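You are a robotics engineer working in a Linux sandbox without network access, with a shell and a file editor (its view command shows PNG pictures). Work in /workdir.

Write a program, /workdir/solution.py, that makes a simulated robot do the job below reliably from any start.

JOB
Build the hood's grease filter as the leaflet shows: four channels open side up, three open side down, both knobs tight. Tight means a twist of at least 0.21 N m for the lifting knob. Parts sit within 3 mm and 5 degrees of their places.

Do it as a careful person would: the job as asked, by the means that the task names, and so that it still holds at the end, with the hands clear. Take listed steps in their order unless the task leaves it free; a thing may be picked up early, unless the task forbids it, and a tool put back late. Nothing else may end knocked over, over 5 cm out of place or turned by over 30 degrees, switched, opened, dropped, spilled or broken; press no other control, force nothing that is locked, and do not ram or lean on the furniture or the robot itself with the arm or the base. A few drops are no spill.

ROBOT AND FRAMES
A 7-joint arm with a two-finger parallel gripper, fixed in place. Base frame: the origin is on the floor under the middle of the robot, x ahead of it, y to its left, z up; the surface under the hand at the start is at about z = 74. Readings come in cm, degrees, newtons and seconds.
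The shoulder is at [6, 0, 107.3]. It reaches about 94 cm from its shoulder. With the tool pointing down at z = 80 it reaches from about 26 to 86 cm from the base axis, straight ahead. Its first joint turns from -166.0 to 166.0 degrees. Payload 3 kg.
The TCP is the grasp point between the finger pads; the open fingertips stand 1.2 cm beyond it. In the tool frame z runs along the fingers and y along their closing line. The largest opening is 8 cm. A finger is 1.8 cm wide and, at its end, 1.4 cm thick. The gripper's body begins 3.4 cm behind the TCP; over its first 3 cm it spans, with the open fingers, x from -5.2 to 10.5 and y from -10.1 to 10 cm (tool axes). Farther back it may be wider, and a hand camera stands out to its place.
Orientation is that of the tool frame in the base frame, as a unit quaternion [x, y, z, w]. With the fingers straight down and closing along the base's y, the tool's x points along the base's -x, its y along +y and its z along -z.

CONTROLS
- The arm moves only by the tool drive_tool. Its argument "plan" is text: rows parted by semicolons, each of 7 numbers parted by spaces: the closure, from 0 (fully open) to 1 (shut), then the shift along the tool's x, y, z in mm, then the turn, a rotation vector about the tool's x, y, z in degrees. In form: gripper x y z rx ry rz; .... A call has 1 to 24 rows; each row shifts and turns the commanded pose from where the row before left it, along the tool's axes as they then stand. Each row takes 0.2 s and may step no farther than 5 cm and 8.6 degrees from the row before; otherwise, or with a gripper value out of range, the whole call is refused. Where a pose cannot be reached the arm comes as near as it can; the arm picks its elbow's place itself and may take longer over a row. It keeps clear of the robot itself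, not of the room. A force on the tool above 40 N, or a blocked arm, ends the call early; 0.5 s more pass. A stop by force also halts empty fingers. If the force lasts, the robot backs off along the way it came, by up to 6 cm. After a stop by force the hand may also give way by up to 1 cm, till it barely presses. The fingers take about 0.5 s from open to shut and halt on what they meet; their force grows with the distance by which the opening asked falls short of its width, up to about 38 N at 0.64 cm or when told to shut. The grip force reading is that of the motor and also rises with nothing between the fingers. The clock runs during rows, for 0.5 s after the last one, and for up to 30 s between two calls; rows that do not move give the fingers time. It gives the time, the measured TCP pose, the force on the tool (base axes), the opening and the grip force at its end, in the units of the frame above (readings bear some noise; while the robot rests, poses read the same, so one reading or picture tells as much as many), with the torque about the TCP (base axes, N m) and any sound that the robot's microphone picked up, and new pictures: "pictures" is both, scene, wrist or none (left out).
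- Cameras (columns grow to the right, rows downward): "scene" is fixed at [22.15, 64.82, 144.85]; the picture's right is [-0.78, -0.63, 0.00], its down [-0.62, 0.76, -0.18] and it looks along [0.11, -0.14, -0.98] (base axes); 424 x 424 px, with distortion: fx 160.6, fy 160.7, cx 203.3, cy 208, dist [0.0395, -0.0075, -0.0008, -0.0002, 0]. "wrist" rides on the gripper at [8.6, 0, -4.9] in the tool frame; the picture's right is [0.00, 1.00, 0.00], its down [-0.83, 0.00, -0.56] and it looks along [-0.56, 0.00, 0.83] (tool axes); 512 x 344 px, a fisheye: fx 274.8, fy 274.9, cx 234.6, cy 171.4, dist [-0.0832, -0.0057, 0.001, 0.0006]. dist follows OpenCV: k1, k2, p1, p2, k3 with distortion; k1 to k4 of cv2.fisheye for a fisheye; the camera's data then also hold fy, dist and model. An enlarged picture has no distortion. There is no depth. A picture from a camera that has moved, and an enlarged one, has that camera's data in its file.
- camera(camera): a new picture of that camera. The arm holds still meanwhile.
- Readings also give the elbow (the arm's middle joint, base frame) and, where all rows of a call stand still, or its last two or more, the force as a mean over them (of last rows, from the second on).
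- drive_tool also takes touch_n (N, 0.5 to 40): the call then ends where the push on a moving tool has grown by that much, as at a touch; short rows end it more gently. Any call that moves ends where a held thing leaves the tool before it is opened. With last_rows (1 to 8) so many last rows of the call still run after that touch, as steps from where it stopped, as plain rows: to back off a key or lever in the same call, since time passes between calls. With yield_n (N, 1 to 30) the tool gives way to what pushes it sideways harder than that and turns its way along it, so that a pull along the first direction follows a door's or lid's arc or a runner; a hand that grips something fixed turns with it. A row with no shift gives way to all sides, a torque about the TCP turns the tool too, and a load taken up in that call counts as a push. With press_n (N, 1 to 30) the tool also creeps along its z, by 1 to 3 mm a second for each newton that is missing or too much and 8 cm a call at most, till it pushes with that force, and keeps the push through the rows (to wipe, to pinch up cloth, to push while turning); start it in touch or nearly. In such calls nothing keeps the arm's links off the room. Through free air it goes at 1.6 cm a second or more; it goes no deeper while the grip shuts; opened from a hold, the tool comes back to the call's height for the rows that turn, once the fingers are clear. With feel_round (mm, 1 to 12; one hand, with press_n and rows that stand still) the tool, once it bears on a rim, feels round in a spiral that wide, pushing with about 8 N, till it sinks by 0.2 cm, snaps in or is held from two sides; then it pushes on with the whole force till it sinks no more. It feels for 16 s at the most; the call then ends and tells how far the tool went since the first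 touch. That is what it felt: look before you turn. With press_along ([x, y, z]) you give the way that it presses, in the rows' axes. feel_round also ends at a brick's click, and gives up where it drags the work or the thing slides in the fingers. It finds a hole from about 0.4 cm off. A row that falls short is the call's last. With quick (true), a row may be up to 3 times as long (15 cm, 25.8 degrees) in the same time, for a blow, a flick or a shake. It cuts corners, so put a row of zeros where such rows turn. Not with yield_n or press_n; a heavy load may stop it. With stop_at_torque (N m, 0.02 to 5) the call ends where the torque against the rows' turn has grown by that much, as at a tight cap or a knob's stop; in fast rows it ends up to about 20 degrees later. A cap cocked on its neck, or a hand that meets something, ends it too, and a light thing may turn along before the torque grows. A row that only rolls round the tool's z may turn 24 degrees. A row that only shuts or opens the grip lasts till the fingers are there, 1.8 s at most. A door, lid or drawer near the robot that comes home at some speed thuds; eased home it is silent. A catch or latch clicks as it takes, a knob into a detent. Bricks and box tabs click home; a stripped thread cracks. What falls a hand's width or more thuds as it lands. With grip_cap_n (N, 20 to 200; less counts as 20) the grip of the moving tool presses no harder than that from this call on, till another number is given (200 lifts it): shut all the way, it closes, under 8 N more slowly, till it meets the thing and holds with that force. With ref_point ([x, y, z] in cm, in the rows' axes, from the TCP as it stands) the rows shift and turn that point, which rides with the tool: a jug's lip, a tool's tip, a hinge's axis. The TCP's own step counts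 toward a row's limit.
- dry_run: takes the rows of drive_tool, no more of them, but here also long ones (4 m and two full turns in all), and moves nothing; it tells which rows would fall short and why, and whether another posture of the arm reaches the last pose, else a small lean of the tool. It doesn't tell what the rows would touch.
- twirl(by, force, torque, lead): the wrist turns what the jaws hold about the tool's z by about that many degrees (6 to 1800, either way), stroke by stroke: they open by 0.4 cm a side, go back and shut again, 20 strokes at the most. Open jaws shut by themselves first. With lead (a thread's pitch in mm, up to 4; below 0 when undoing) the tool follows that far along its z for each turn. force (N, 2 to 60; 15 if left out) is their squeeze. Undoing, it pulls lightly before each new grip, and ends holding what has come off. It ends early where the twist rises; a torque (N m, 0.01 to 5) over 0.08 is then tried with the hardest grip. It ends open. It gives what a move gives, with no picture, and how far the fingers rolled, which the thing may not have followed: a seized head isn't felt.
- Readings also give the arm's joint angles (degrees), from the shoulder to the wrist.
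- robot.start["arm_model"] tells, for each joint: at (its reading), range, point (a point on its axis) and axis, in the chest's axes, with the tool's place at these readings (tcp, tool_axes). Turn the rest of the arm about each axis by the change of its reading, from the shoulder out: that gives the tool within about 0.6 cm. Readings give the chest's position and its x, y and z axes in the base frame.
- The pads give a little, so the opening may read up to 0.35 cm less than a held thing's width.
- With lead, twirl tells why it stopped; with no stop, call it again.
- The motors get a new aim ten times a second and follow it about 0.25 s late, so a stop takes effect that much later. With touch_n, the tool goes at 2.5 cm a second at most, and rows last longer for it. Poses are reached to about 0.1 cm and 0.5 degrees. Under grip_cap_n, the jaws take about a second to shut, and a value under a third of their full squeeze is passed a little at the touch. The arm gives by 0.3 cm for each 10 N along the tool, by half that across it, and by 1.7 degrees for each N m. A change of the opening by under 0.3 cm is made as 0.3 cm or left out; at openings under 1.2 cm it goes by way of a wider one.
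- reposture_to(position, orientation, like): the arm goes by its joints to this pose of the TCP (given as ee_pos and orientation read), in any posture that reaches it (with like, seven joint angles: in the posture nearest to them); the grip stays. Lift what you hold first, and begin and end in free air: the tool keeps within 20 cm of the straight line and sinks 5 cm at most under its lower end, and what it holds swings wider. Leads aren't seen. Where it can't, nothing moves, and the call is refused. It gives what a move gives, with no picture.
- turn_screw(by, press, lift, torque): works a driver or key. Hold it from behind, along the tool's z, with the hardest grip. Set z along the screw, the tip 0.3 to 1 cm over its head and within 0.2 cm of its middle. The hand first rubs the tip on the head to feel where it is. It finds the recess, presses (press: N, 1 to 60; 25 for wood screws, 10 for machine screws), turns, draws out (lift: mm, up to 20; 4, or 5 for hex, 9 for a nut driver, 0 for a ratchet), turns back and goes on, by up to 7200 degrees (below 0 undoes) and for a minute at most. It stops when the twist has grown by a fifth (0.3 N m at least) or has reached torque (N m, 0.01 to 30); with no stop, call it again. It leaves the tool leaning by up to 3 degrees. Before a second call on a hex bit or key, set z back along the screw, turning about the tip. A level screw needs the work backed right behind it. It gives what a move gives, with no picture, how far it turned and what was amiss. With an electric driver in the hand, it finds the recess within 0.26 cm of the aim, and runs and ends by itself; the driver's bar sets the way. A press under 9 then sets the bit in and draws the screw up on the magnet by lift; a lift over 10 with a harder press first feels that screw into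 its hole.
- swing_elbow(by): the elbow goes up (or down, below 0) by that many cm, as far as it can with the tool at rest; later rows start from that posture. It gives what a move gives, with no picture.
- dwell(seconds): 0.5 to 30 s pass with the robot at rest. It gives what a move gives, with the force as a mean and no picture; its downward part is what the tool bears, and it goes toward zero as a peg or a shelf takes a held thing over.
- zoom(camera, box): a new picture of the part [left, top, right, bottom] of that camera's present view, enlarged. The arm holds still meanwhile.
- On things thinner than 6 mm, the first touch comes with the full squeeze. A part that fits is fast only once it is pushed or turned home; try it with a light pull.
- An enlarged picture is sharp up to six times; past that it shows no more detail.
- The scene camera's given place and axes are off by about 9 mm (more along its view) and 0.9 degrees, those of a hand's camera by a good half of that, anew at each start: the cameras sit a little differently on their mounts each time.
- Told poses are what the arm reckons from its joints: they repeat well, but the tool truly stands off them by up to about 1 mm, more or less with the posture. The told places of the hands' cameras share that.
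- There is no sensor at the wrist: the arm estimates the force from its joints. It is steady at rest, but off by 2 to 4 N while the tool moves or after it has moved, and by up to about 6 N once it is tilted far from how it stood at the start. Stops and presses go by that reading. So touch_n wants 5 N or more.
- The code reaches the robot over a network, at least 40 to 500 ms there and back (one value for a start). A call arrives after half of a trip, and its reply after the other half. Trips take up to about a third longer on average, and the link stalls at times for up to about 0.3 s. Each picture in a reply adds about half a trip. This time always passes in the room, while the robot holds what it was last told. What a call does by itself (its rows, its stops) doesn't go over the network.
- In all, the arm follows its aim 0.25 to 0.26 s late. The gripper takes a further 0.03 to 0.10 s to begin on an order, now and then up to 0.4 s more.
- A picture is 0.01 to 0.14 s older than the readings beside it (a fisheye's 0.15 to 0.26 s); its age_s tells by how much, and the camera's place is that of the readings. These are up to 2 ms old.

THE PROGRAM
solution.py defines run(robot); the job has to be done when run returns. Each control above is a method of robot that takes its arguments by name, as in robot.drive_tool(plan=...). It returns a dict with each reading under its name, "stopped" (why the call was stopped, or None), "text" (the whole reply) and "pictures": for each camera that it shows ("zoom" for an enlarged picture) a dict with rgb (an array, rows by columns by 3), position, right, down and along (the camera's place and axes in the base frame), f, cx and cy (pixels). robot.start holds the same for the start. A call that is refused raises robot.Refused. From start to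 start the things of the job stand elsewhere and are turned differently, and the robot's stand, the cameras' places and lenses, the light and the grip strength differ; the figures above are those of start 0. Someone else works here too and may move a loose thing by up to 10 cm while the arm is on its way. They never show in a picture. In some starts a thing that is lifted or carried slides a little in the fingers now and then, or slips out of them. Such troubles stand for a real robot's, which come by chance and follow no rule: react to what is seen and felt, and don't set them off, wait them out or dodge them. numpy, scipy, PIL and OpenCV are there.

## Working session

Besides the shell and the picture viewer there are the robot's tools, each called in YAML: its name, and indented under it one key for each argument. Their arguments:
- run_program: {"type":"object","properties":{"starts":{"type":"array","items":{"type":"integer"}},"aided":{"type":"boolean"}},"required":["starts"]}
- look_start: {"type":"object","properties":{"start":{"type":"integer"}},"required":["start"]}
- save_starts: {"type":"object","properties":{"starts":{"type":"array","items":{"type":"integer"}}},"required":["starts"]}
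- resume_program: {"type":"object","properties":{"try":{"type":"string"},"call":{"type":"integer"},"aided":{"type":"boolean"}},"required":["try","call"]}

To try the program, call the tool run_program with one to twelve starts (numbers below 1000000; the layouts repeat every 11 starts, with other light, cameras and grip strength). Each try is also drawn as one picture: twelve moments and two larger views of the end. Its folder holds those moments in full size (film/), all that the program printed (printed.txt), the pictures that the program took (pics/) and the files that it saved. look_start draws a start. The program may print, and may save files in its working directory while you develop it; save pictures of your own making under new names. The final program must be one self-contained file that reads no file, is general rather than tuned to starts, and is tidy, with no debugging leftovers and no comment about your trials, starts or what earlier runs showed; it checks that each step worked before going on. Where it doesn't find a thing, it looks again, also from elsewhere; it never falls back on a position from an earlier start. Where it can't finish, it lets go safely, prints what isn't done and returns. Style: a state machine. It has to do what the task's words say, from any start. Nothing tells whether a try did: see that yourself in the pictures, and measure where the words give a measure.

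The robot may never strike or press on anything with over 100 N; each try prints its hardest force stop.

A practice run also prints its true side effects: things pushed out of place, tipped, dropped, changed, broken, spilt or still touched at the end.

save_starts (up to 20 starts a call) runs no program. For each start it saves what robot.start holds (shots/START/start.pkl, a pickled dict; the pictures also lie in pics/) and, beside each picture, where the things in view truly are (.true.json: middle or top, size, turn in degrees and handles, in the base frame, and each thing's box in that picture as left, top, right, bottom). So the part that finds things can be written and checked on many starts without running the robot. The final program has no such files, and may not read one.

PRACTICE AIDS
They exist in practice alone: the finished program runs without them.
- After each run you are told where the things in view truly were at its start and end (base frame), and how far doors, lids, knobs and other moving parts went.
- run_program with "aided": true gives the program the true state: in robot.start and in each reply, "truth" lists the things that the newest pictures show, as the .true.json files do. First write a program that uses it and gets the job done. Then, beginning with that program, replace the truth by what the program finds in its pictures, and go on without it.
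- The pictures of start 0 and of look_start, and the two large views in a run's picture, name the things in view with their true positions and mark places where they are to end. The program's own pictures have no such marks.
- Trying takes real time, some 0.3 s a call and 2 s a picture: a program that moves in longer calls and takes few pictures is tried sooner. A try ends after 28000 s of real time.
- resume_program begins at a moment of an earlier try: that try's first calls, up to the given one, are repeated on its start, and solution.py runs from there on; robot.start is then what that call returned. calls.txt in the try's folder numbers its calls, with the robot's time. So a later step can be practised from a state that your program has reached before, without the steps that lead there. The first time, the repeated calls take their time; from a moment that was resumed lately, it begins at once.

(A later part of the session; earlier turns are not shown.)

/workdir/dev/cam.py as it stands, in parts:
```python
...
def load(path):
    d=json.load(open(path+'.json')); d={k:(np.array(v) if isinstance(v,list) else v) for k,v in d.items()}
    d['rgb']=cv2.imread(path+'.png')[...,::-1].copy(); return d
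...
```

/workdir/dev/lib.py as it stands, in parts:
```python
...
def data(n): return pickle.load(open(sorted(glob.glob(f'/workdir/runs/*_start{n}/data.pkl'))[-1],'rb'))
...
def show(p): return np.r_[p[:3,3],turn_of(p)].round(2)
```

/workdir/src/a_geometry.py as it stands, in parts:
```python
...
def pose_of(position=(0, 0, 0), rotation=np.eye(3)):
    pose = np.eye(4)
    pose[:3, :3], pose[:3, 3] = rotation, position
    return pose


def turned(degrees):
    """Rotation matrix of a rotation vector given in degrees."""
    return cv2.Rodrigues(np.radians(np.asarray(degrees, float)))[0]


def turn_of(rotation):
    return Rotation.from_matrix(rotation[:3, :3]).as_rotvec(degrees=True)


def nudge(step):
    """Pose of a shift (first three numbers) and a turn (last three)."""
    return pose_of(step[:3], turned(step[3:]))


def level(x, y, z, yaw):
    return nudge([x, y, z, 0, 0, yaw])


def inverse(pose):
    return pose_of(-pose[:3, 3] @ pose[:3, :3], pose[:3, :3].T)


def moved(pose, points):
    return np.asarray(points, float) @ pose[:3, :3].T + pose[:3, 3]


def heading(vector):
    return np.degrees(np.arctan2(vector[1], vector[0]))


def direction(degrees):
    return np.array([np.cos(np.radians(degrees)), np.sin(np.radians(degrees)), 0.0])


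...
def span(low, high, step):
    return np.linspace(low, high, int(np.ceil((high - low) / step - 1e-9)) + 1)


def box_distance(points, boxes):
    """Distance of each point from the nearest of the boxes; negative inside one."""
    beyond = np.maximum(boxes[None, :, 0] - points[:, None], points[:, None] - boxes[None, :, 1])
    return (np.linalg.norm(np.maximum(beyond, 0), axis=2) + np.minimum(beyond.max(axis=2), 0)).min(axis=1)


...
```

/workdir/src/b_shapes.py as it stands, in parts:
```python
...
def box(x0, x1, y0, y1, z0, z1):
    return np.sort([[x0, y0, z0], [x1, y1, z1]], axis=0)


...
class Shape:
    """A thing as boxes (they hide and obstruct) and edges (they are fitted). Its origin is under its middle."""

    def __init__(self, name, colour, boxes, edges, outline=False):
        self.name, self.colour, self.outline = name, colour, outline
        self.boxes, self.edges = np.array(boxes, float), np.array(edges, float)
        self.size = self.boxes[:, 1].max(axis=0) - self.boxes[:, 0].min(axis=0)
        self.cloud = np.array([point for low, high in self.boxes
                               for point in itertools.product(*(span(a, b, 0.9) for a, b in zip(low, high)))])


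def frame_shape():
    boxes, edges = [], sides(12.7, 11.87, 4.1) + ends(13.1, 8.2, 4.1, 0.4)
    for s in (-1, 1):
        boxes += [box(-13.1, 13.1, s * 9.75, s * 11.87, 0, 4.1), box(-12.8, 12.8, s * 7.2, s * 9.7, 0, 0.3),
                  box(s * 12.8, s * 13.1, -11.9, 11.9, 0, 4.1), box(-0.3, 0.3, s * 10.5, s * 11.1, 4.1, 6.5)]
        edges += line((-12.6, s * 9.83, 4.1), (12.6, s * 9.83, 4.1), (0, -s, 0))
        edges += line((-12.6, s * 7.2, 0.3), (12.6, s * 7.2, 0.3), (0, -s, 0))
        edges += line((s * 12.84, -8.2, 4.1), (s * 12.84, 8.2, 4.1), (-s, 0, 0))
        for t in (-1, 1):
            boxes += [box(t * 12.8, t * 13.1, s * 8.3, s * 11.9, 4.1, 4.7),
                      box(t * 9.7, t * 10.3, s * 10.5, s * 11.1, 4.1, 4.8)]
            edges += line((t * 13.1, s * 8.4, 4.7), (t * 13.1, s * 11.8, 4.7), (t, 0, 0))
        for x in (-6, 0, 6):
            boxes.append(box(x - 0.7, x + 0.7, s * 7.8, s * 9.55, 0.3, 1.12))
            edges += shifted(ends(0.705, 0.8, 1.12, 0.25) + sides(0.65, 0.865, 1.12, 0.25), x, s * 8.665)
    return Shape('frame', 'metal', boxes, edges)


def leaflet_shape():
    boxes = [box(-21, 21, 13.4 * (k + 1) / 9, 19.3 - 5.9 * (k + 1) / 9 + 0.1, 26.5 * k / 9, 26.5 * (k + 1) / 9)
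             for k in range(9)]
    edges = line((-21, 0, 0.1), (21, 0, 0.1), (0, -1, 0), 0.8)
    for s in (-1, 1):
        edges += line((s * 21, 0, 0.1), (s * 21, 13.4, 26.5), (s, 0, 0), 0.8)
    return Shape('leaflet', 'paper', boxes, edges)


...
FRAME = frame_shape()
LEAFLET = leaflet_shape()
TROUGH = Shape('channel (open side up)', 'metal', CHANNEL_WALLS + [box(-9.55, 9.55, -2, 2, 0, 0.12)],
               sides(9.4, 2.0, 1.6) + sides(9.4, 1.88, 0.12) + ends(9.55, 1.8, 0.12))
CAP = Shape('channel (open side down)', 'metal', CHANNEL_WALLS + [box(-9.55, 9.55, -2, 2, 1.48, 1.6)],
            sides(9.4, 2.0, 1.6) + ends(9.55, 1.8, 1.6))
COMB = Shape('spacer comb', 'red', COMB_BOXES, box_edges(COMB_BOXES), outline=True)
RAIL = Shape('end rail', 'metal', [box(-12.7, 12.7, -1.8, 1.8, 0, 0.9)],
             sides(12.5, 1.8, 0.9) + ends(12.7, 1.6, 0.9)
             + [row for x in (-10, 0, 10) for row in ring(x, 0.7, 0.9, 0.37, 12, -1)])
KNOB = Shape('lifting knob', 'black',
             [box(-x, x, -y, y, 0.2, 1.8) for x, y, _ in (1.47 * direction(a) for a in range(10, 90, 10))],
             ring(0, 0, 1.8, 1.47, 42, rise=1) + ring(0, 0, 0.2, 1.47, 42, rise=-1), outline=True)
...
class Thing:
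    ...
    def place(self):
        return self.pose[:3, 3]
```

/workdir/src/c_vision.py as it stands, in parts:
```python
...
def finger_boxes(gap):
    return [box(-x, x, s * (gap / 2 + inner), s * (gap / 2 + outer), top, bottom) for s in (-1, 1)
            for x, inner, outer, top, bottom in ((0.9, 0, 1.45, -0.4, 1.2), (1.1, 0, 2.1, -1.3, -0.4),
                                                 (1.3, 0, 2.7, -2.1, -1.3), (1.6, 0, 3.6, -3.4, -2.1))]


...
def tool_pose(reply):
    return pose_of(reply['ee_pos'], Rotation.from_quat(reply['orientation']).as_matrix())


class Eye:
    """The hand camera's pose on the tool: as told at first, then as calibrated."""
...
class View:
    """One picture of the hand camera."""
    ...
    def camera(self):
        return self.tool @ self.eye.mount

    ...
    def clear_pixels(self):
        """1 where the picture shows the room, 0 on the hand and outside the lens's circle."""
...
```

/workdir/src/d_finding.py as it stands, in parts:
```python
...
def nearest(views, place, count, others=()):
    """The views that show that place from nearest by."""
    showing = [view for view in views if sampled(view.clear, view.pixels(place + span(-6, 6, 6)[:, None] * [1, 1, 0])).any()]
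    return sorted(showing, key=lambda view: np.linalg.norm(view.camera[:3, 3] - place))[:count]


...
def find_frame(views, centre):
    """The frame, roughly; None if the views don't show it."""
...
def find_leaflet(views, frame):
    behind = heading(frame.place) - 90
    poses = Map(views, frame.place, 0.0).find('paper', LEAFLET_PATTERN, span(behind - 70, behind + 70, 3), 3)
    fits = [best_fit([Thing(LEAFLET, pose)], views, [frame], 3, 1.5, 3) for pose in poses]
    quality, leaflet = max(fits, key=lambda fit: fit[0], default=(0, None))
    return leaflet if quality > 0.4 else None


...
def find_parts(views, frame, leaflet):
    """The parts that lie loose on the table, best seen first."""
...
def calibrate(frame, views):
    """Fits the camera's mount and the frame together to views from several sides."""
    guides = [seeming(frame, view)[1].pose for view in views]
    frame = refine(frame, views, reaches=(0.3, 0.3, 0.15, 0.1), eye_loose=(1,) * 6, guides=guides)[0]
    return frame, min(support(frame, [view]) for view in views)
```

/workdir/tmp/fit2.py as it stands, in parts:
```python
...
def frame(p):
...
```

View /workdir/tmp/a.png

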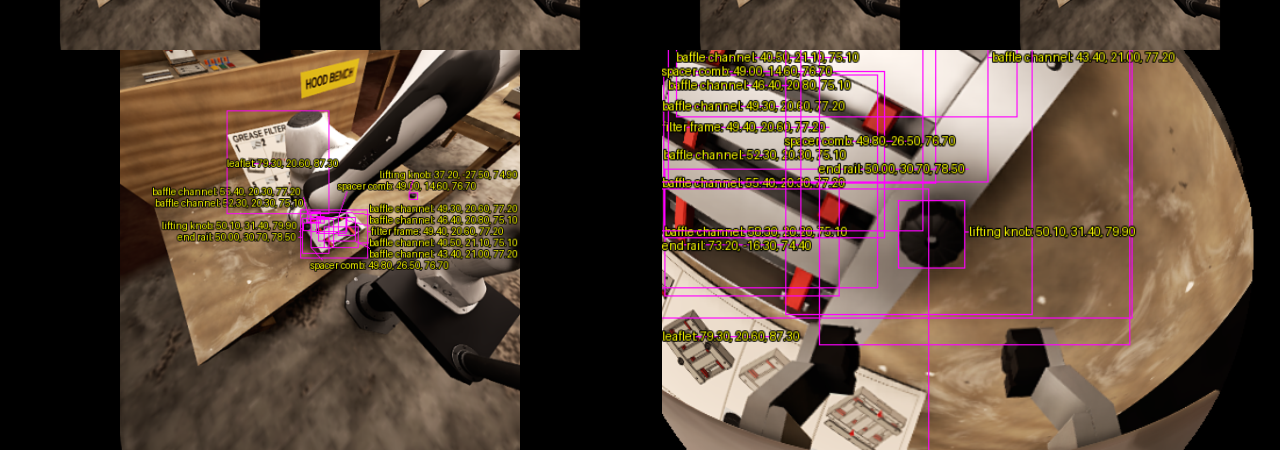

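```bash
cd /workdir && python3 - <<'EOF'
s=open('src/b_shapes.py').read()
s=s.replace("def __init__(self, name, colour, boxes, edges, outline=False):\n        self.name, self.colour, self.outline = name, colour, outline",
"def __init__(self, name, colour, boxes, edges, outline=False, berth=0.1, grain=0.7):\n        self.name, self.colour, self.outline, self.berth = name, colour, outline, berth")
s=s.replace("""        self.cloud = np.array([point for low, high in self.boxes
                               for point in itertools.product(*(span(a, b, 0.9) for a, b in zip(low, high)))])""",
"""        self.tops = np.array([(x, y, high[2]) for low, high in self.boxes
                              for x in span(low[0], high[0], grain) for y in span(low[1], high[1], grain)])
        self.cloud = np.vstack([self.tops, self.tops[::3] * [1, 1, 0]])""")
s=s.replace("return Shape('frame', 'metal', boxes, edges)","return Shape('frame', 'metal', boxes, edges, berth=0.25)")
s=s.replace("return Shape('leaflet', 'paper', boxes, edges)","return Shape('leaflet', 'paper', boxes, edges, berth=2.0, grain=3.0)")
s=s.replace("""    boxes = [box(-21, 21, 13.4 * (k + 1) / 9, 19.3 - 5.9 * (k + 1) / 9 + 0.1, 26.5 * k / 9, 26.5 * (k + 1) / 9)
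             for k in range(9)]""","""    boxes = [box(-21, 21, 13.4 * k / 14, 20.5 - 7 * k / 14, 0, 26.5 * k / 14) for k in range(1, 15)]""")
s=s.replace('''its origin''','''its origin''').replace('''    """A thing as boxes (they hide and obstruct) and edges (they are fitted). Its origin is under its middle."""''','''    """A thing as boxes (they hide and obstruct) and edges (they are fitted), standing on its origin.

    With outline, only the edges of its silhouette show. berth is the room that the arm leaves it.
    """''')
open('src/b_shapes.py','w').write(s)
s=open('src/c_vision.py').read()
s=s.replace("(1.3, 0, 2.7, -2.1, -1.3), (1.6, 0, 3.6, -3.4, -2.1))]","(1.3, 0, 2.7, -2.1, -1.3), (1.5, 0, 2.8, -3.4, -2.1))]")
open('src/c_vision.py','w').write(s)
EOF
cat > src/e_planning.py <<'EOF'

# ---------------------------------------------------------------- where the arm can go

FLIP = nudge([0, 0, 0, 180, 0, 0])
SHOULDER = np.array([6.0, 0.0, 107.3])
UPPER_ARM, FOREARM, WRIST_OFFSET, HAND_LENGTH = 32.66, 39.28, 8.8, 20.7
PALM = [box(-5.2, 3.5, -10.1, 10.1, -6.4, -3.4), box(3.5, 10.5, -2.6, 2.6, -10, -3.4),
        box(-6, 6, -10.6, 10.6, -12, -6.4), box(-7, 7, -7, 7, -28, -12)]
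CRUISE = TABLE + 10.0


def upright(x, y, z, yaw):
    return level(x, y, z, yaw) @ FLIP


def raised(pose, by):
    return level(0, 0, by, 0) @ pose


def azimuth(place):
    return heading(place[:2] - SHOULDER[:2])


def radius(place):
    return np.linalg.norm(place[:2] - SHOULDER[:2])


def stance(tool):
    """x, y, z, the wrist's twist from the arm's plane (45 to 405 degrees), and the lean about the tool's x and y."""
    axis = np.cross(-UP, tool[:3, 2])
    lean = axis * np.degrees(np.arccos(np.clip(-tool[2, 2], -1, 1))) / (np.linalg.norm(axis) + 1e-12)
    straight = turned(-lean) @ tool[:3, :3]
    twist = (heading(straight[:, 0]) - azimuth(tool[:3, 3]) - 45) % 360 + 45
    return np.r_[tool[:3, 3], twist, (lean @ straight)[:2]]


def tool_at(numbers):
    return upright(*numbers[:3], numbers[3] + azimuth(numbers[:2])) @ nudge([0, 0, 0, *numbers[4:], 0])


def wrist_of(tool):
    """The top of the hand and the wrist's centre, with the elbow up."""
    top = moved(tool, [0, 0, -HAND_LENGTH])
    inward = SHOULDER - top - tool[:3, 2] * ((SHOULDER - top) @ tool[:3, 2])
    return top, top + WRIST_OFFSET * inward / np.linalg.norm(inward)


def spare_reach(tool):
    """By how much (cm) the pose lies within the arm's reach and its wrist's turn."""
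    twist = stance(tool)[3]
    return min(UPPER_ARM + FOREARM - 0.7 - np.linalg.norm(wrist_of(tool)[1] - SHOULDER),
               radius(tool[:3, 3]) - 28, (twist - 82) / 5, (368 - twist) / 5)


class Room:
    """The things that the hand, what it holds and the forearm have to clear from above."""

    def __init__(self, things):
        self.points = np.vstack([moved(thing.pose, thing.shape.tops) for thing in things])
        self.berths = np.concatenate([np.full(len(thing.shape.tops), thing.shape.berth) for thing in things])
        self.tall = self.points[self.points[:, 2] > TABLE + 9]

    def clearance(self, tool, gap, held=None):
        """Least room (cm, 3 at most) beyond the things' berths. held is a thing posed in the tool's frame."""
        boxes = np.array(finger_boxes(gap) + PALM)
        lowest = moved(tool, [0, 0, 0])[2] + np.minimum(*(boxes * tool[2, :3]).swapaxes(0, 1)).sum(axis=1).min()
        if lowest < TABLE + 0.1:
            return lowest - TABLE - 0.1
        near = (self.points[:, 2] > lowest - 5) & (np.abs(self.points - tool[:3, 3])[:, :2].max(axis=1) < 28)
        points, berths = moved(inverse(tool), self.points[near]), self.berths[near]
        boxes[:, 0, 2] = -30
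        room = (box_distance(points, boxes) - berths).min(initial=3)
        if held:
            x, y, _ = held.shape.size / 2
            own = moved(inverse(held.pose), points)
            room = (box_distance(own, box(-x, x, -y, y, 0, 30)[None]) - berths).min(initial=room)
        top, wrist = wrist_of(tool)
        way = SHOULDER + 30 * UP - wrist
        links = np.array([(top + wrist) / 2, wrist, *(wrist + way * k / np.linalg.norm(way) for k in (6, 12, 18))])
        return (np.linalg.norm(self.tall[:, None] - links, axis=2) - 10).min(initial=room)

    def route(self, start, goal, gap, held=None):
        """Tool poses from start to goal, round the leaflet if need be; None if there is no clear way."""
        ends = stance(start), stance(goal)
        need = min(1.5, *(self.clearance(tool, gap, held) - 0.15 for tool in (start, goal)))
        for pulls in sorted(itertools.product((0, 7, 14, 24, 36), repeat=2), key=sum):
            for veer in (0, 40, -40) if any(pulls) else (0,):
                vias = [end - np.r_[pull * direction(azimuth(end) + s * veer), 0, 0, 0]
                        for end, pull, s in zip(ends, pulls, (1, -1))]
                for via in vias:
                    via[2] = max(via[2], min(CRUISE, max(ends[0][2], ends[1][2])))
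                poses = [tool_at(numbers) for numbers in waypoints([ends[0], *vias, ends[1]])]
                if all(wrist_reaches(tool) and self.clearance(tool, gap, held) >= need for tool in poses):
                    return poses
        return None


def wrist_reaches(tool):
    return np.linalg.norm(wrist_of(tool)[1] - SHOULDER) < UPPER_ARM + FOREARM - 0.4


def waypoints(stances):
    """Stances a short step apart along the given ones, kept away from the robot's base."""
    nearest_allowed = min(33, radius(stances[0]), radius(stances[-1]))
    for first, second in itertools.pairwise(stances):
        change = second - first
        count = max(np.linalg.norm(change[:3]) / 3.5, np.abs(change[3:]).max() / 7)
        for share in span(0, 1, 1 / max(count, 1e-9))[1:] if count > 1e-6 else ():
            numbers = first + share * change
            numbers[:3] += max(0, nearest_allowed - radius(numbers)) * direction(azimuth(numbers))
            yield numbers


# ---------------------------------------------------------------- how each part is taken and where it goes

@dataclass(frozen=True)
class Handling:
    """How the fingers take a part."""
    width: float  # what the opening reads while they hold it
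    gap: float  # the opening with which they come and go
    height: float  # of the TCP over the part's underside
    sideways: tuple  # places of the TCP across the part
    mark: float  # the feature along the part that the camera has to see; 0 for none
    farthest: float  # how far from its middle it can be carried
    roll: float  # how far the fingers may lean along their closing line
    entry: float  # height over the table at which it is clear of what its seat is surrounded by


HANDLING = {TROUGH: Handling(0.18, 1.25, 1.6, (-1.94, 1.94), 9.55, 6.5, 16, 4.7),
            CAP: Handling(3.96, 4.7, 1.6, (0,), 9.55, 6.5, 8, 4.7),
            COMB: Handling(1.3, 2.3, 1.6, (0,), 0, 11.0, 24, 4.7),
            RAIL: Handling(3.57, 4.3, 1.35, (0,), 9.6, 5.0, 8, 7.0),
            KNOB: Handling(2.91, 3.9, 1.7, (0,), 0, 0, 8, 7.0)}

STEPS = [[Thing(TROUGH, level(x, 0, 0.3, 90)) for x in (-9, 9, -3, 3)],
         [Thing(COMB, level(0, y, 1.9, 0)) for y in (-6, 6)],
         [Thing(CAP, level(x, 0, 2.4, 90)) for x in (0, -6, 6)],
         [Thing(RAIL, level(0, y, 4.1, yaw)) for y, yaw in ((-10.1, 180), (10.1, 0))],
         [Thing(KNOB, level(0, y, 5.0, 0)) for y in (-10.8, 10.8)]]


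def alike(shape):
    """The turns about its upright that leave the part as it is."""
    return {RAIL: (0,), KNOB: range(0, 360, 20)}.get(shape, (0, 180))


def grip_of(along, across, height, yaw, roll=0, pitch=0):
    """The tool's pose in a part's frame, lifted so that leaning fingertips stay as high as upright ones."""
    return level(0, 0, 0, yaw) @ level(along, across, height, 0) @ FLIP @ nudge([0, 0, 0, roll, pitch, 0])


def fitting_grips(shape, eye):
    """The upright grips with which a part is put in: near its middle, with its mark under the camera."""
    how = HANDLING[shape]
    along = how.mark - eye.mount[0, 3] + 1.0 if how.mark else {COMB: 3.0, KNOB: 0.0}[shape]
    return [grip_of(along, across, how.height, yaw) for across in how.sideways
            for yaw in (alike(shape) if shape is KNOB else (0, 180))]


def fetching_grips(shape):
    """Grips off the middle or with a lean, the plainest first, for a part that first has to be brought out."""
    how, options = HANDLING[shape], []
    for along, across, yaw, roll, pitch in itertools.product(
            span(-how.farthest, how.farthest, 2.8), how.sideways, alike(shape) if shape is KNOB else (0, 180),
            span(-how.roll, how.roll, 8), (-8, 0, 8, 16, 24, 32, 40)):
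        if shape is COMB and abs(along) < 8.5:
            along = np.copysign(3.0, along)
        dip = (how.gap / 2 + 1.45) * abs(np.sin(np.radians(roll))) + 0.9 * abs(np.sin(np.radians(pitch)))
        height = max(how.height - 0.3 * bool(roll or pitch), 0.25 + dip + 1.2 * np.cos(np.radians(np.hypot(roll, pitch))))
        cost = abs(along) / max(how.farthest, 1) + 1.5 * abs(roll) / how.roll + abs(pitch) / 25
        options.append((cost, grip_of(along, across, height, yaw, roll, pitch)))
    return sorted(options, key=lambda option: option[0])

EOF
cat > dev/t5.py <<'EOF'
exec(open('/workdir/dev/lib.py').read())
W={}
for n in range(11,22):
    D=data(n); eye=Eye(D['start']); V=[View(eye,r) for r in D['survey']]
    F=find_frame(V,D['start']['ee_pos'])
    F,q=calibrate(F,[View(eye,r) for r in D['cal']] or nearest(V,F.place,3))
    for v in V: v.clear=v.clear_pixels()
    Lf=find_leaflet(V,F); P=find_parts(V,F,Lf)
    P=[p for st in STEPS for p in [p for p in P if p.shape is st[0].shape][:len(st)]]
    W[n]=(eye.mount,F.pose,Lf.pose,[(p.shape.name,p.pose) for p in P])
pickle.dump(W,open('/workdir/tmp/worlds.pkl','wb'))
EOF
cat > dev/t6.py <<'EOF'
exec(open('/workdir/dev/lib.py').read())
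W=pickle.load(open('/workdir/tmp/worlds.pkl','rb')); S={s.name:s for s in HANDLING}
class E: pass
for n,(m,F,Lf,P) in W.items():
    eye=E(); eye.mount=m; F=Thing(FRAME,F); Lf=Thing(LEAFLET,Lf); P=[Thing(S[a],b) for a,b in P]
    out=[]
    for i,p in enumerate(P):
        room=Room([F,Lf]+[q for q in P[i+1:]]+[q for q in P[:i] if q.shape is p.shape]); gap=HANDLING[p.shape].gap
        r=[(min(spare_reach(p.pose@g),room.clearance(p.pose@g,gap))) for g in fitting_grips(p.shape,eye)]
        if max(r)>0: out.append('%.1f'%max(r)); continue
        own=Room([p]); txt='NONE'
        for c,g in fetching_grips(p.shape):
            t=p.pose@g
            if spare_reach(t)>0 and room.clearance(t,gap)>0 and own.clearance(t,gap)>-.1: txt='s%.1f z%.1f lean %s'%((inverse(g)[0,3]),g[2,3],stance(t)[4:].round()); break
        out.append('[%s r%.0f reach %.1f room %.1f -> %s]'%(p.shape.name[-8:],radius(p.place),max(spare_reach(p.pose@g) for g in fitting_grips(p.shape,eye)),max(room.clearance(p.pose@g,gap) for g in fitting_grips(p.shape,eye)),txt))
    print(n,*out)
EOF
python3 dev/t5.py && time python3 dev/t6.py
```

```text
11 2.2 [side up) r55 reach 16.4 room -0.0 -> s1.3 z1.6 lean [0. 0.]] 2.5 1.3 3.0 [cer comb r87 reach -6.5 room 3.0 -> s-3.0 z2.4 lean [24.  0.]] [de down) r44 reach 14.2 room -0.1 -> s-6.2 z1.6 lean [-0. -8.]] 3.0 3.0 1.6 [end rail r70 reach 8.9 room -0.6 -> s1.9 z1.7 lean [-0. 16.]] 3.0 3.0
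12 0.0 2.0 1.5 3.0 0.3 0.2 3.0 [de down) r51 reach 20.8 room 0.0 -> s1.3 z1.6 lean [0. 0.]] 1.8 1.6 1.5 3.0 [ing knob r86 reach -6.6 room 3.0 -> NONE]
13 3.0 [side up) r55 reach 12.5 room -1.2 -> s4.1 z1.6 lean [-0. -8.]] 3.0 [side up) r85 reach -3.1 room 3.0 -> s-3.6 z1.6 lean [-0. -8.]] [cer comb r83 reach -1.8 room -1.1 -> s-3.0 z2.4 lean [24. -0.]] 2.5 3.0 [de down) r38 reach 8.2 room -0.3 -> s1.3 z2.0 lean [8. 0.]] 3.0 3.0 3.0 3.0 3.0
14 0.6 0.6 3.0 3.0 1.8 [cer comb r89 reach -6.5 room -4.6 -> s11.0 z1.6 lean [0. 0.]] [de down) r46 reach 16.6 room -0.7 -> NONE] 3.0 2.6 3.0 [end rail r69 reach 9.3 room -1.6 -> NONE] 3.0 3.0
15 1.1 0.6 3.0 3.0 1.7 [cer comb r77 reach 3.0 room -0.5 -> s2.8 z1.6 lean [-0.  8.]] [de down) r43 reach 12.6 room -0.8 -> s1.6 z2.1 lean [-8. -8.]] 3.0 3.0 3.0 [end rail r65 reach 13.6 room -0.3 -> s0.2 z1.6 lean [-0. -8.]] 3.0 3.0
16 3.0 0.4 1.1 3.0 [cer comb r69 reach 12.1 room 1.0 -> s3.0 z1.6 lean [0. 0.]] [cer comb r83 reach -1.9 room -3.2 -> s11.0 z1.6 lean [0. 0.]] 0.0 1.7 1.5 3.0 0.6 3.0 3.0
17 [side up) r48 reach 14.8 room -0.3 -> s4.1 z1.6 lean [-0. -8.]] 1.5 3.0 3.0 0.1 [cer comb r70 reach 10.2 room -1.3 -> s2.4 z1.7 lean [-0. 16.]] [de down) r36 reach 6.5 room 0.0 -> s-1.3 z2.0 lean [-8.  0.]] 3.0 1.2 3.0 2.9 3.0 3.0
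18 0.5 [side up) r52 reach 12.1 room -0.1 -> s3.9 z1.6 lean [-0.  0.]] 3.0 3.0 3.0 [cer comb r85 reach -4.9 room 3.0 -> s2.7 z2.2 lean [16.  8.]] 0.6 3.0 0.8 3.0 3.0 3.0 3.0
19 1.8 [side up) r47 reach 13.1 room -1.8 -> s4.1 z1.6 lean [-0. -8.]] 3.0 3.0 2.6 1.7 0.1 3.0 3.0 3.0 3.0 3.0 3.0
20 0.7 0.0 3.0 0.7 1.1 [cer comb r86 reach -5.0 room -0.2 -> s10.7 z1.6 lean [-0.  8.]] 3.0 [de down) r39 reach 9.8 room -0.5 -> s1.3 z1.6 lean [0. 0.]] 2.6 3.0 3.0 3.0 3.0
21 3.0 3.0 0.2 3.0 3.0 [cer comb r87 reach -4.7 room 3.0 -> s11.0 z1.6 lean [0. 0.]] 0.2 0.0 3.0 3.0 2.5 3.0 3.0
real	0m4.236s
user	0m4.011s
sys	0m0.336s
```

```bash
cd /workdir && cat > src/f_arm.py <<'EOF'

# ---------------------------------------------------------------- driving the arm

class Arm:
    """Moves the tool through poses given in the base frame, and keeps track of what the motors aim at."""

    def __init__(self, robot):
        self.robot, self.eye, self.opening = robot, Eye(robot.start), 8.0
        self.note(robot.start)
        self.aim = self.tool

    def note(self, reply):
        self.reply, self.tool, self.gap = reply, tool_pose(reply), reply['finger_gap']
        return reply

    def follow(self, poses, opening=None, step=4.5, rest=3, look=False, **options):
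        """Drives through the poses; returns False if the move was stopped."""
        self.opening = self.opening if opening is None else opening
        rows, last = [], self.aim
        for pose in poses:
            shift, turn = pose[:3, 3] - last[:3, 3], turn_of(inverse(last) @ pose)
            count = int(max(1, np.ceil(np.linalg.norm(shift) / step), np.ceil(np.linalg.norm(turn) / 8)))
            rows += [[*(10 * shift / count @ last[:3, :3] @ turned(turn * k / count)), *(turn / count)]
                     for k in range(count)]
            last = pose
        rows += [[0] * 6] * rest
        for first in range(0, len(rows), 24):
            if look and first + 24 >= len(rows):
                options['pictures'] = 'wrist'
            plan = '; '.join(' '.join(f'{value:.3f}' for value in (1 - self.opening / 8, *row))
                             for row in rows[first:first + 24])
            if self.note(self.robot.drive_tool(plan=plan, **options))['stopped']:
                self.aim = self.tool
                return False
        shift, turn = self.miss(last)
        self.aim = self.tool if np.linalg.norm(shift) > 0.3 or np.linalg.norm(turn) > 1.5 else last
        return True

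    def go(self, pose, **options):
        """Drives straight to the pose, and corrects the reckoned aim a little by where the tool arrives."""
        arrived = self.follow([pose], **options)
        self.aim = self.beside(self.aim, 0.3, *self.miss(self.aim))
        return arrived

    def miss(self, pose):
        return self.tool[:3, 3] - pose[:3, 3], turn_of(self.tool @ inverse(pose))

    @staticmethod
    def beside(pose, share, shift, turn):
        return pose_of(pose[:3, 3] + share * shift, turned(share * turn) @ pose[:3, :3])

    def settle(self, pose, length):
        """Works the tool onto the pose, in small steps, until a part of that length would lie right at both ends."""
        self.go(pose)
        for _ in range(8):
            ends = [[-length / 2, 0, 0], [length / 2, 0, 0]]
            if np.linalg.norm((moved(self.tool, ends) - moved(pose, ends))[:, :2], axis=1).max() < 0.045:
                break
            self.follow([self.beside(self.aim, -0.6, *self.miss(pose))], rest=2)
        self.aim = pose

    def lower(self, by, force=7, step=0.3):
        """Goes straight down until the tool touches something; returns whether it did."""
        start = self.aim
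        touched = not self.go(raised(start, -by), touch_n=force, step=step)
        if touched and np.linalg.norm(self.miss(start)[0][:2]) < 0.3:
            self.aim = raised(start, self.tool[2, 3] - start[2, 3])
        return touched

    def grip(self, opening):
        self.follow([], opening=opening, rest=4)
        return self.gap

    def look(self):
        if 'wrist' not in self.reply['pictures']:
            self.note(self.robot.camera(camera='wrist'))
        return View(self.eye, self.reply)

    def tidy_elbow(self):
        """Brings the elbow back up if it has drifted to one side."""
        sideways = (np.array(self.reply['elbow']) - SHOULDER) @ direction(azimuth(self.tool[:3, 3]) + 90)
        if abs(sideways) > 7:
            self.note(self.robot.swing_elbow(by=15))
            self.aim = self.tool

EOF
cat > dev/ex6.py <<'EOF'
def run(robot):
    a = Arm(robot)
    F = level(49.46, 20.81, TABLE, 176.5); stud = moved(F, [0, 10.8, 6.5]); inward = heading(F[:3, 3] - stud)
    def trav(p, **k): a.follow([tool_at(n) for n in waypoints([stance(a.aim), stance(p)])], **k)
    out = []
    P = [(0, 6), (0, 8), (0, 9.3), (0, 10.0), (0, 10.6), (1.6, 8), (2.2, 8), (2.8, 8), (3.6, 8), (-1.6, 8), (-2.2, 8), (-2.8, 8), (-3.6, 8), (-5, 8), (-4.5, 4), (-5.2, 2), (-5.2, 0), (3.5, 4.5), (4.5, 3), (5, 2), (5.5, 0), (7, 0), (8.6, 0), (10, 0), (10.9, 0), (8.6, 1.4), (8.6, 2.0), (8.6, 2.6), (8.6, 3.4), (0, -9.3), (0, -10.2)]
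    for x, y in P:
        for s in (1, -1):
            stud = moved(F, [0, s * 10.8, 6.5]); out_dir = heading(stud - F[:3, 3])
            yaw = out_dir + np.degrees(np.arctan2(y, x))
            T = upright(*(stud - np.hypot(x, y) * direction(out_dir))[:2], 83, yaw)
            if spare_reach(T) > 0: break
        trav(T, opening=0.0); a.go(raised(T, -5)); t = a.lower(2.6, force=5)
        out.append('%s:%s' % ((x, y), '%.2f' % (80.5 - a.tool[2, 3]) if t else '-')); a.go(T)
    print(*out)
    # press and drag a rail, a comb, a channel, a knob
    for name, c, yaw, h, gap, d in (('rail', (73.2, -16.3), 75, .9, 6, (-4, -3)), ('comb', (59.0, 50.5), 90, 1.7, 4.6, (-3, 0)), ('channel', (45.1, -15.3), 82 + 90, 1.6, 6, (0, -4)), ('knob', (37.2, -27.5), 90, 1.8, 0, (0, -4))):
        T = upright(*c, 84, yaw + 90)
        if spare_reach(T) < 0: T = upright(*c, 84, yaw - 90)
        trav(upright(45, 0, 86, 180)); trav(T, opening=gap); a.go(raised(T, -84 + 74 + h + 2)); t = a.lower(1.5, force=6)
        z = a.tool[2, 3]; f0 = a.reply['wrist_force']
        a.go(level(*d, 0, 0) @ a.aim, step=.5, press_n=6); f1 = a.reply['wrist_force']; z1 = a.tool[2, 3]; st = a.reply['stopped']
        a.aim = a.tool; a.go(raised(a.tool, 8), look=True)
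        print(name, t, z, z1, f0, f1, st, [(t['centre'], t['yaw'], t['tilt']) for t in a.reply['truth'] if name in t['name'] and np.linalg.norm(np.array(t['centre'][:2]) - c) < 7])
EOF
cat src/[a-x]_*.py dev/ex6.py > solution.py
```

```text
(no output)
```

run_program:
  starts: [20]
  aided: true

```text
start 20: the program ran to its end; ended at 319 s after 150 calls; force stops 0; side effects: none; picture: runs/010_start20/film.png
truly, at the start (base frame, cm): filter frame middle [49.5, 20.8, 77.2], turned 176.0 degrees; baffle channel middle [45.0, 37.7, 74.8], turned -92.0 degrees; baffle channel middle [44.2, -7.5, 74.8], turned -88.0 degrees; baffle channel middle [42.4, 55.2, 74.8], turned -100.0 degrees; baffle channel middle [37.4, 73.1, 74.8], turned 166.0 degrees; baffle channel middle [45.0, -0.2, 74.8], turned 91.0 degrees; baffle channel middle [45.2, 46.3, 74.8], turned 98.0 degrees; baffle channel middle [45.1, -15.3, 74.8], turned 82.0 degrees; spacer comb middle [59.0, 50.5, 74.8], turned -90.0 degrees; end rail middle [58.9, -12.7, 74.4], turned -90.0 degrees; spacer comb middle [73.9, 52.0, 74.8], turned 163.0 degrees; end rail middle [73.2, -16.3, 74.4], turned -105.0 degrees; lifting knob middle [44.1, -28.4, 74.9], turned 179.0 degrees; lifting knob middle [37.2, -27.5, 74.9], turned 101.0 degrees
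truly, at the end (base frame, cm): 
(0, 6):3.45 (0, 8):3.43 (0, 9.3):3.45 (0, 10.0):4.05 (0, 10.6):- (1.6, 8):3.50 (2.2, 8):- (2.8, 8):- (3.6, 8):- (-1.6, 8):3.49 (-2.2, 8):- (-2.8, 8):- (-3.6, 8):- (-5, 8):- (-4.5, 4):- (-5.2, 2):- (-5.2, 0):4.47 (3.5, 4.5):- (4.5, 3):- (5, 2):- (5.5, 0):- (7, 0):- (8.6, 0):- (10, 0):- (10.9, 0):- (8.6, 1.4):- (8.6, 2.0):- (8.6, 2.6):- (8.6, 3.4):- (0, -9.3):3.50 (0, -10.2):4.48
rail True 76.14 76.14 [-0.7, 1.6, 0.4] [1.5, 3.0, 5.6] None [([69.4, -19.2, 74.4], -105.0, 0)]
comb True 76.96 76.94 [-1.5, -0.3, 0.6] [1.7, -0.6, 6.3] None [([56.1, 50.5, 74.8], -89.0, 0)]
channel True 76.84 76.86 [-1.6, 1.9, -1.1] [-0.5, 3.8, 7.2] None []
knob True 77.03 77.02 [-0.5, 1.4, 0.2] [-0.5, 6.7, 7.7] None []
```

```bash
cd /workdir && ls . src dev runs && wc -l src/*.py && cat src/a_geometry.py src/b_shapes.py
```

```text
.:
dev
pics
runs
shots
solution.py
src
start0
tmp

dev:
base.py
cam.py
ex1.py
ex2.py
ex3.py
ex4.py
ex5.py
ex5b.py
ex6.py
geo.py
lib.py
t1.py
t2.py
t3.py
t4.py
t5.py
t6.py

runs:
002_start1
003_start9
004_start9
005_start9
006_start9
007_start9
008_start11
008_start12
008_start13
008_start14
008_start15
008_start16
008_start17
008_start18
008_start19
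008_start20
008_start21
009_start14
009_start15
009_start16
009_start18
009_start19
009_start21
010_start20

src:
a_geometry.py
b_shapes.py
c_vision.py
d_finding.py
e_planning.py
f_arm.py
   82 src/a_geometry.py
  112 src/b_shapes.py
  190 src/c_vision.py
  139 src/d_finding.py
  173 src/e_planning.py
   85 src/f_arm.py
  781 total
"""Builds the hood's grease filter in the leaflet's order.

Four channels open side up, two spacer combs, three channels open side down, two end rails, two knobs.
Everything is found with the hand camera, by fitting edge models of the parts to its pictures.
Lengths are in cm; a pose is a 4 x 4 matrix in the base frame.
"""
import itertools
from dataclasses import dataclass

import cv2
import numpy as np
from scipy.spatial.transform import Rotation

TABLE = 74.0
UP = np.array([0.0, 0.0, 1.0])


# ---------------------------------------------------------------- poses

def pose_of(position=(0, 0, 0), rotation=np.eye(3)):
    pose = np.eye(4)
    pose[:3, :3], pose[:3, 3] = rotation, position
    return pose


def turned(degrees):
    """Rotation matrix of a rotation vector given in degrees."""
    return cv2.Rodrigues(np.radians(np.asarray(degrees, float)))[0]


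def turn_of(rotation):
    return Rotation.from_matrix(rotation[:3, :3]).as_rotvec(degrees=True)


def nudge(step):
    """Pose of a shift (first three numbers) and a turn (last three)."""
    return pose_of(step[:3], turned(step[3:]))


def level(x, y, z, yaw):
    return nudge([x, y, z, 0, 0, yaw])


def inverse(pose):
    return pose_of(-pose[:3, 3] @ pose[:3, :3], pose[:3, :3].T)


def moved(pose, points):
    return np.asarray(points, float) @ pose[:3, :3].T + pose[:3, 3]


def heading(vector):
    return np.degrees(np.arctan2(vector[1], vector[0]))


def direction(degrees):
    return np.array([np.cos(np.radians(degrees)), np.sin(np.radians(degrees)), 0.0])


def wrapped(degrees, span=360):
    return (degrees + span / 2) % span - span / 2


def span(low, high, step):
    return np.linspace(low, high, int(np.ceil((high - low) / step - 1e-9)) + 1)


def box_distance(points, boxes):
    """Distance of each point from the nearest of the boxes; negative inside one."""
    beyond = np.maximum(boxes[None, :, 0] - points[:, None], points[:, None] - boxes[None, :, 1])
    return (np.linalg.norm(np.maximum(beyond, 0), axis=2) + np.minimum(beyond.max(axis=2), 0)).min(axis=1)


def blocked(eye, points, boxes, beyond=False):
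    """Whether the sight line to each point (or on through it) passes through one of the boxes."""
    rays = points - eye
    rays[np.abs(rays) < 1e-9] = 1e-9
    first = (boxes[:, 0, None] + 0.01 - eye) / rays
    second = (boxes[:, 1, None] - 0.01 - eye) / rays
    enter, leave = np.minimum(first, second).max(axis=2), np.maximum(first, second).min(axis=2)
    return ((leave > np.maximum(enter, 0)) & (beyond | (enter < 0.998))).any(axis=0)


# ---------------------------------------------------------------- what the things look like

def box(x0, x1, y0, y1, z0, z1):
    return np.sort([[x0, y0, z0], [x1, y1, z1]], axis=0)


def line(start, end, outward, spacing=0.4):
    """Samples along an edge: rows of point, tangent and the direction away from the face that it bounds."""
    start, end = np.array(start, float), np.array(end, float)
    length = np.linalg.norm(end - start)
    count = max(1, round(length / spacing))
    return [[*(start + (end - start) * (i + 0.5) / count), *((end - start) / length), *outward] for i in range(count)]


def sides(x, y, z, spacing=0.4):
    return [row for s in (-1, 1) for row in line((-x, s * y, z), (x, s * y, z), (0, s, 0), spacing)]


def ends(x, y, z, spacing=0.15):
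    return [row for s in (-1, 1) for row in line((s * x, -y, z), (s * x, y, z), (s, 0, 0), spacing)]


def ring(x, y, z, radius, count, facing=1, rise=0):
    return [[*([x, y, z] + radius * direction(a)), *direction(a + 90), *(facing * direction(a) + rise * UP)]
            for a in np.arange(count) * 360 / count]


def shifted(rows, x, y):
    return list(np.array(rows) + [x, y, 0, 0, 0, 0, 0, 0, 0])


def box_edges(boxes):
    rows = []
    for (low, high), axis, first, second in itertools.product(boxes, range(3), (0, 1), (0, 1)):
        start, outward = low.copy(), np.zeros(3)
        for other, far in (((axis + 1) % 3, first), ((axis + 2) % 3, second)):
            start[other], outward[other] = (high if far else low)[other], 0.7 if far else -0.7
        end = start.copy()
        end[axis] = high[axis]
        rows += line(start, end, outward, 0.2 if axis else 0.4)
    return rows


class Shape:
    """A thing as boxes (they hide and obstruct) and edges (they are fitted), standing on its origin.

    With outline, only the edges of its silhouette show. berth is the room that the arm leaves it.
    """

    def __init__(self, name, colour, boxes, edges, outline=False, berth=0.1, grain=0.7):
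        self.name, self.colour, self.outline, self.berth = name, colour, outline, berth
        self.boxes, self.edges = np.array(boxes, float), np.array(edges, float)
        self.size = self.boxes[:, 1].max(axis=0) - self.boxes[:, 0].min(axis=0)
        self.tops = np.array([(x, y, high[2]) for low, high in self.boxes
                              for x in span(low[0], high[0], grain) for y in span(low[1], high[1], grain)])
        self.cloud = np.vstack([self.tops, self.tops[::3] * [1, 1, 0]])


def frame_shape():
    boxes, edges = [], sides(12.7, 11.87, 4.1) + ends(13.1, 8.2, 4.1, 0.4)
    for s in (-1, 1):
        boxes += [box(-13.1, 13.1, s * 9.75, s * 11.87, 0, 4.1), box(-12.8, 12.8, s * 7.2, s * 9.7, 0, 0.3),
                  box(s * 12.8, s * 13.1, -11.9, 11.9, 0, 4.1), box(-0.3, 0.3, s * 10.5, s * 11.1, 4.1, 6.5)]
        edges += line((-12.6, s * 9.83, 4.1), (12.6, s * 9.83, 4.1), (0, -s, 0))
        edges += line((-12.6, s * 7.2, 0.3), (12.6, s * 7.2, 0.3), (0, -s, 0))
        edges += line((s * 12.84, -8.2, 4.1), (s * 12.84, 8.2, 4.1), (-s, 0, 0))
        for t in (-1, 1):
            boxes += [box(t * 12.8, t * 13.1, s * 8.3, s * 11.9, 4.1, 4.7),
                      box(t * 9.7, t * 10.3, s * 10.5, s * 11.1, 4.1, 4.8)]
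            edges += line((t * 13.1, s * 8.4, 4.7), (t * 13.1, s * 11.8, 4.7), (t, 0, 0))
        for x in (-6, 0, 6):
            boxes.append(box(x - 0.7, x + 0.7, s * 7.8, s * 9.55, 0.3, 1.12))
            edges += shifted(ends(0.705, 0.8, 1.12, 0.25) + sides(0.65, 0.865, 1.12, 0.25), x, s * 8.665)
    return Shape('frame', 'metal', boxes, edges, berth=0.25)


def leaflet_shape():
    boxes = [box(-21, 21, 13.4 * k / 14, 20.5 - 7 * k / 14, 0, 26.5 * k / 14) for k in range(1, 15)]
    edges = line((-21, 0, 0.1), (21, 0, 0.1), (0, -1, 0), 0.8)
    for s in (-1, 1):
        edges += line((s * 21, 0, 0.1), (s * 21, 13.4, 26.5), (s, 0, 0), 0.8)
    return Shape('leaflet', 'paper', boxes, edges, berth=2.0, grain=3.0)


CHANNEL_WALLS = [box(-9.55, 9.55, s * 1.88, s * 2.0, 0, 1.6) for s in (-1, 1)]
COMB_BOXES = [box(-12.7, 12.7, -0.7, 0.7, 0, 0.5)] + [box(s * a, s * b, -0.7, 0.7, 0.5, 1.62)
                                                       for s in (-1, 1) for a, b in ((2.1, 3.9), (8.1, 12.7))]
FRAME = frame_shape()
LEAFLET = leaflet_shape()
TROUGH = Shape('channel (open side up)', 'metal', CHANNEL_WALLS + [box(-9.55, 9.55, -2, 2, 0, 0.12)],
               sides(9.4, 2.0, 1.6) + sides(9.4, 1.88, 0.12) + ends(9.55, 1.8, 0.12))
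CAP = Shape('channel (open side down)', 'metal', CHANNEL_WALLS + [box(-9.55, 9.55, -2, 2, 1.48, 1.6)],
            sides(9.4, 2.0, 1.6) + ends(9.55, 1.8, 1.6))
COMB = Shape('spacer comb', 'red', COMB_BOXES, box_edges(COMB_BOXES), outline=True)
RAIL = Shape('end rail', 'metal', [box(-12.7, 12.7, -1.8, 1.8, 0, 0.9)],
             sides(12.5, 1.8, 0.9) + ends(12.7, 1.6, 0.9)
             + [row for x in (-10, 0, 10) for row in ring(x, 0.7, 0.9, 0.37, 12, -1)])
KNOB = Shape('lifting knob', 'black',
             [box(-x, x, -y, y, 0.2, 1.8) for x, y, _ in (1.47 * direction(a) for a in range(10, 90, 10))],
             ring(0, 0, 1.8, 1.47, 42, rise=1) + ring(0, 0, 0.2, 1.47, 42, rise=-1), outline=True)


@dataclass(eq=False)
class Thing:
    shape: Shape
    pose: np.ndarray

    @property
    def place(self):
        return self.pose[:3, 3]
```

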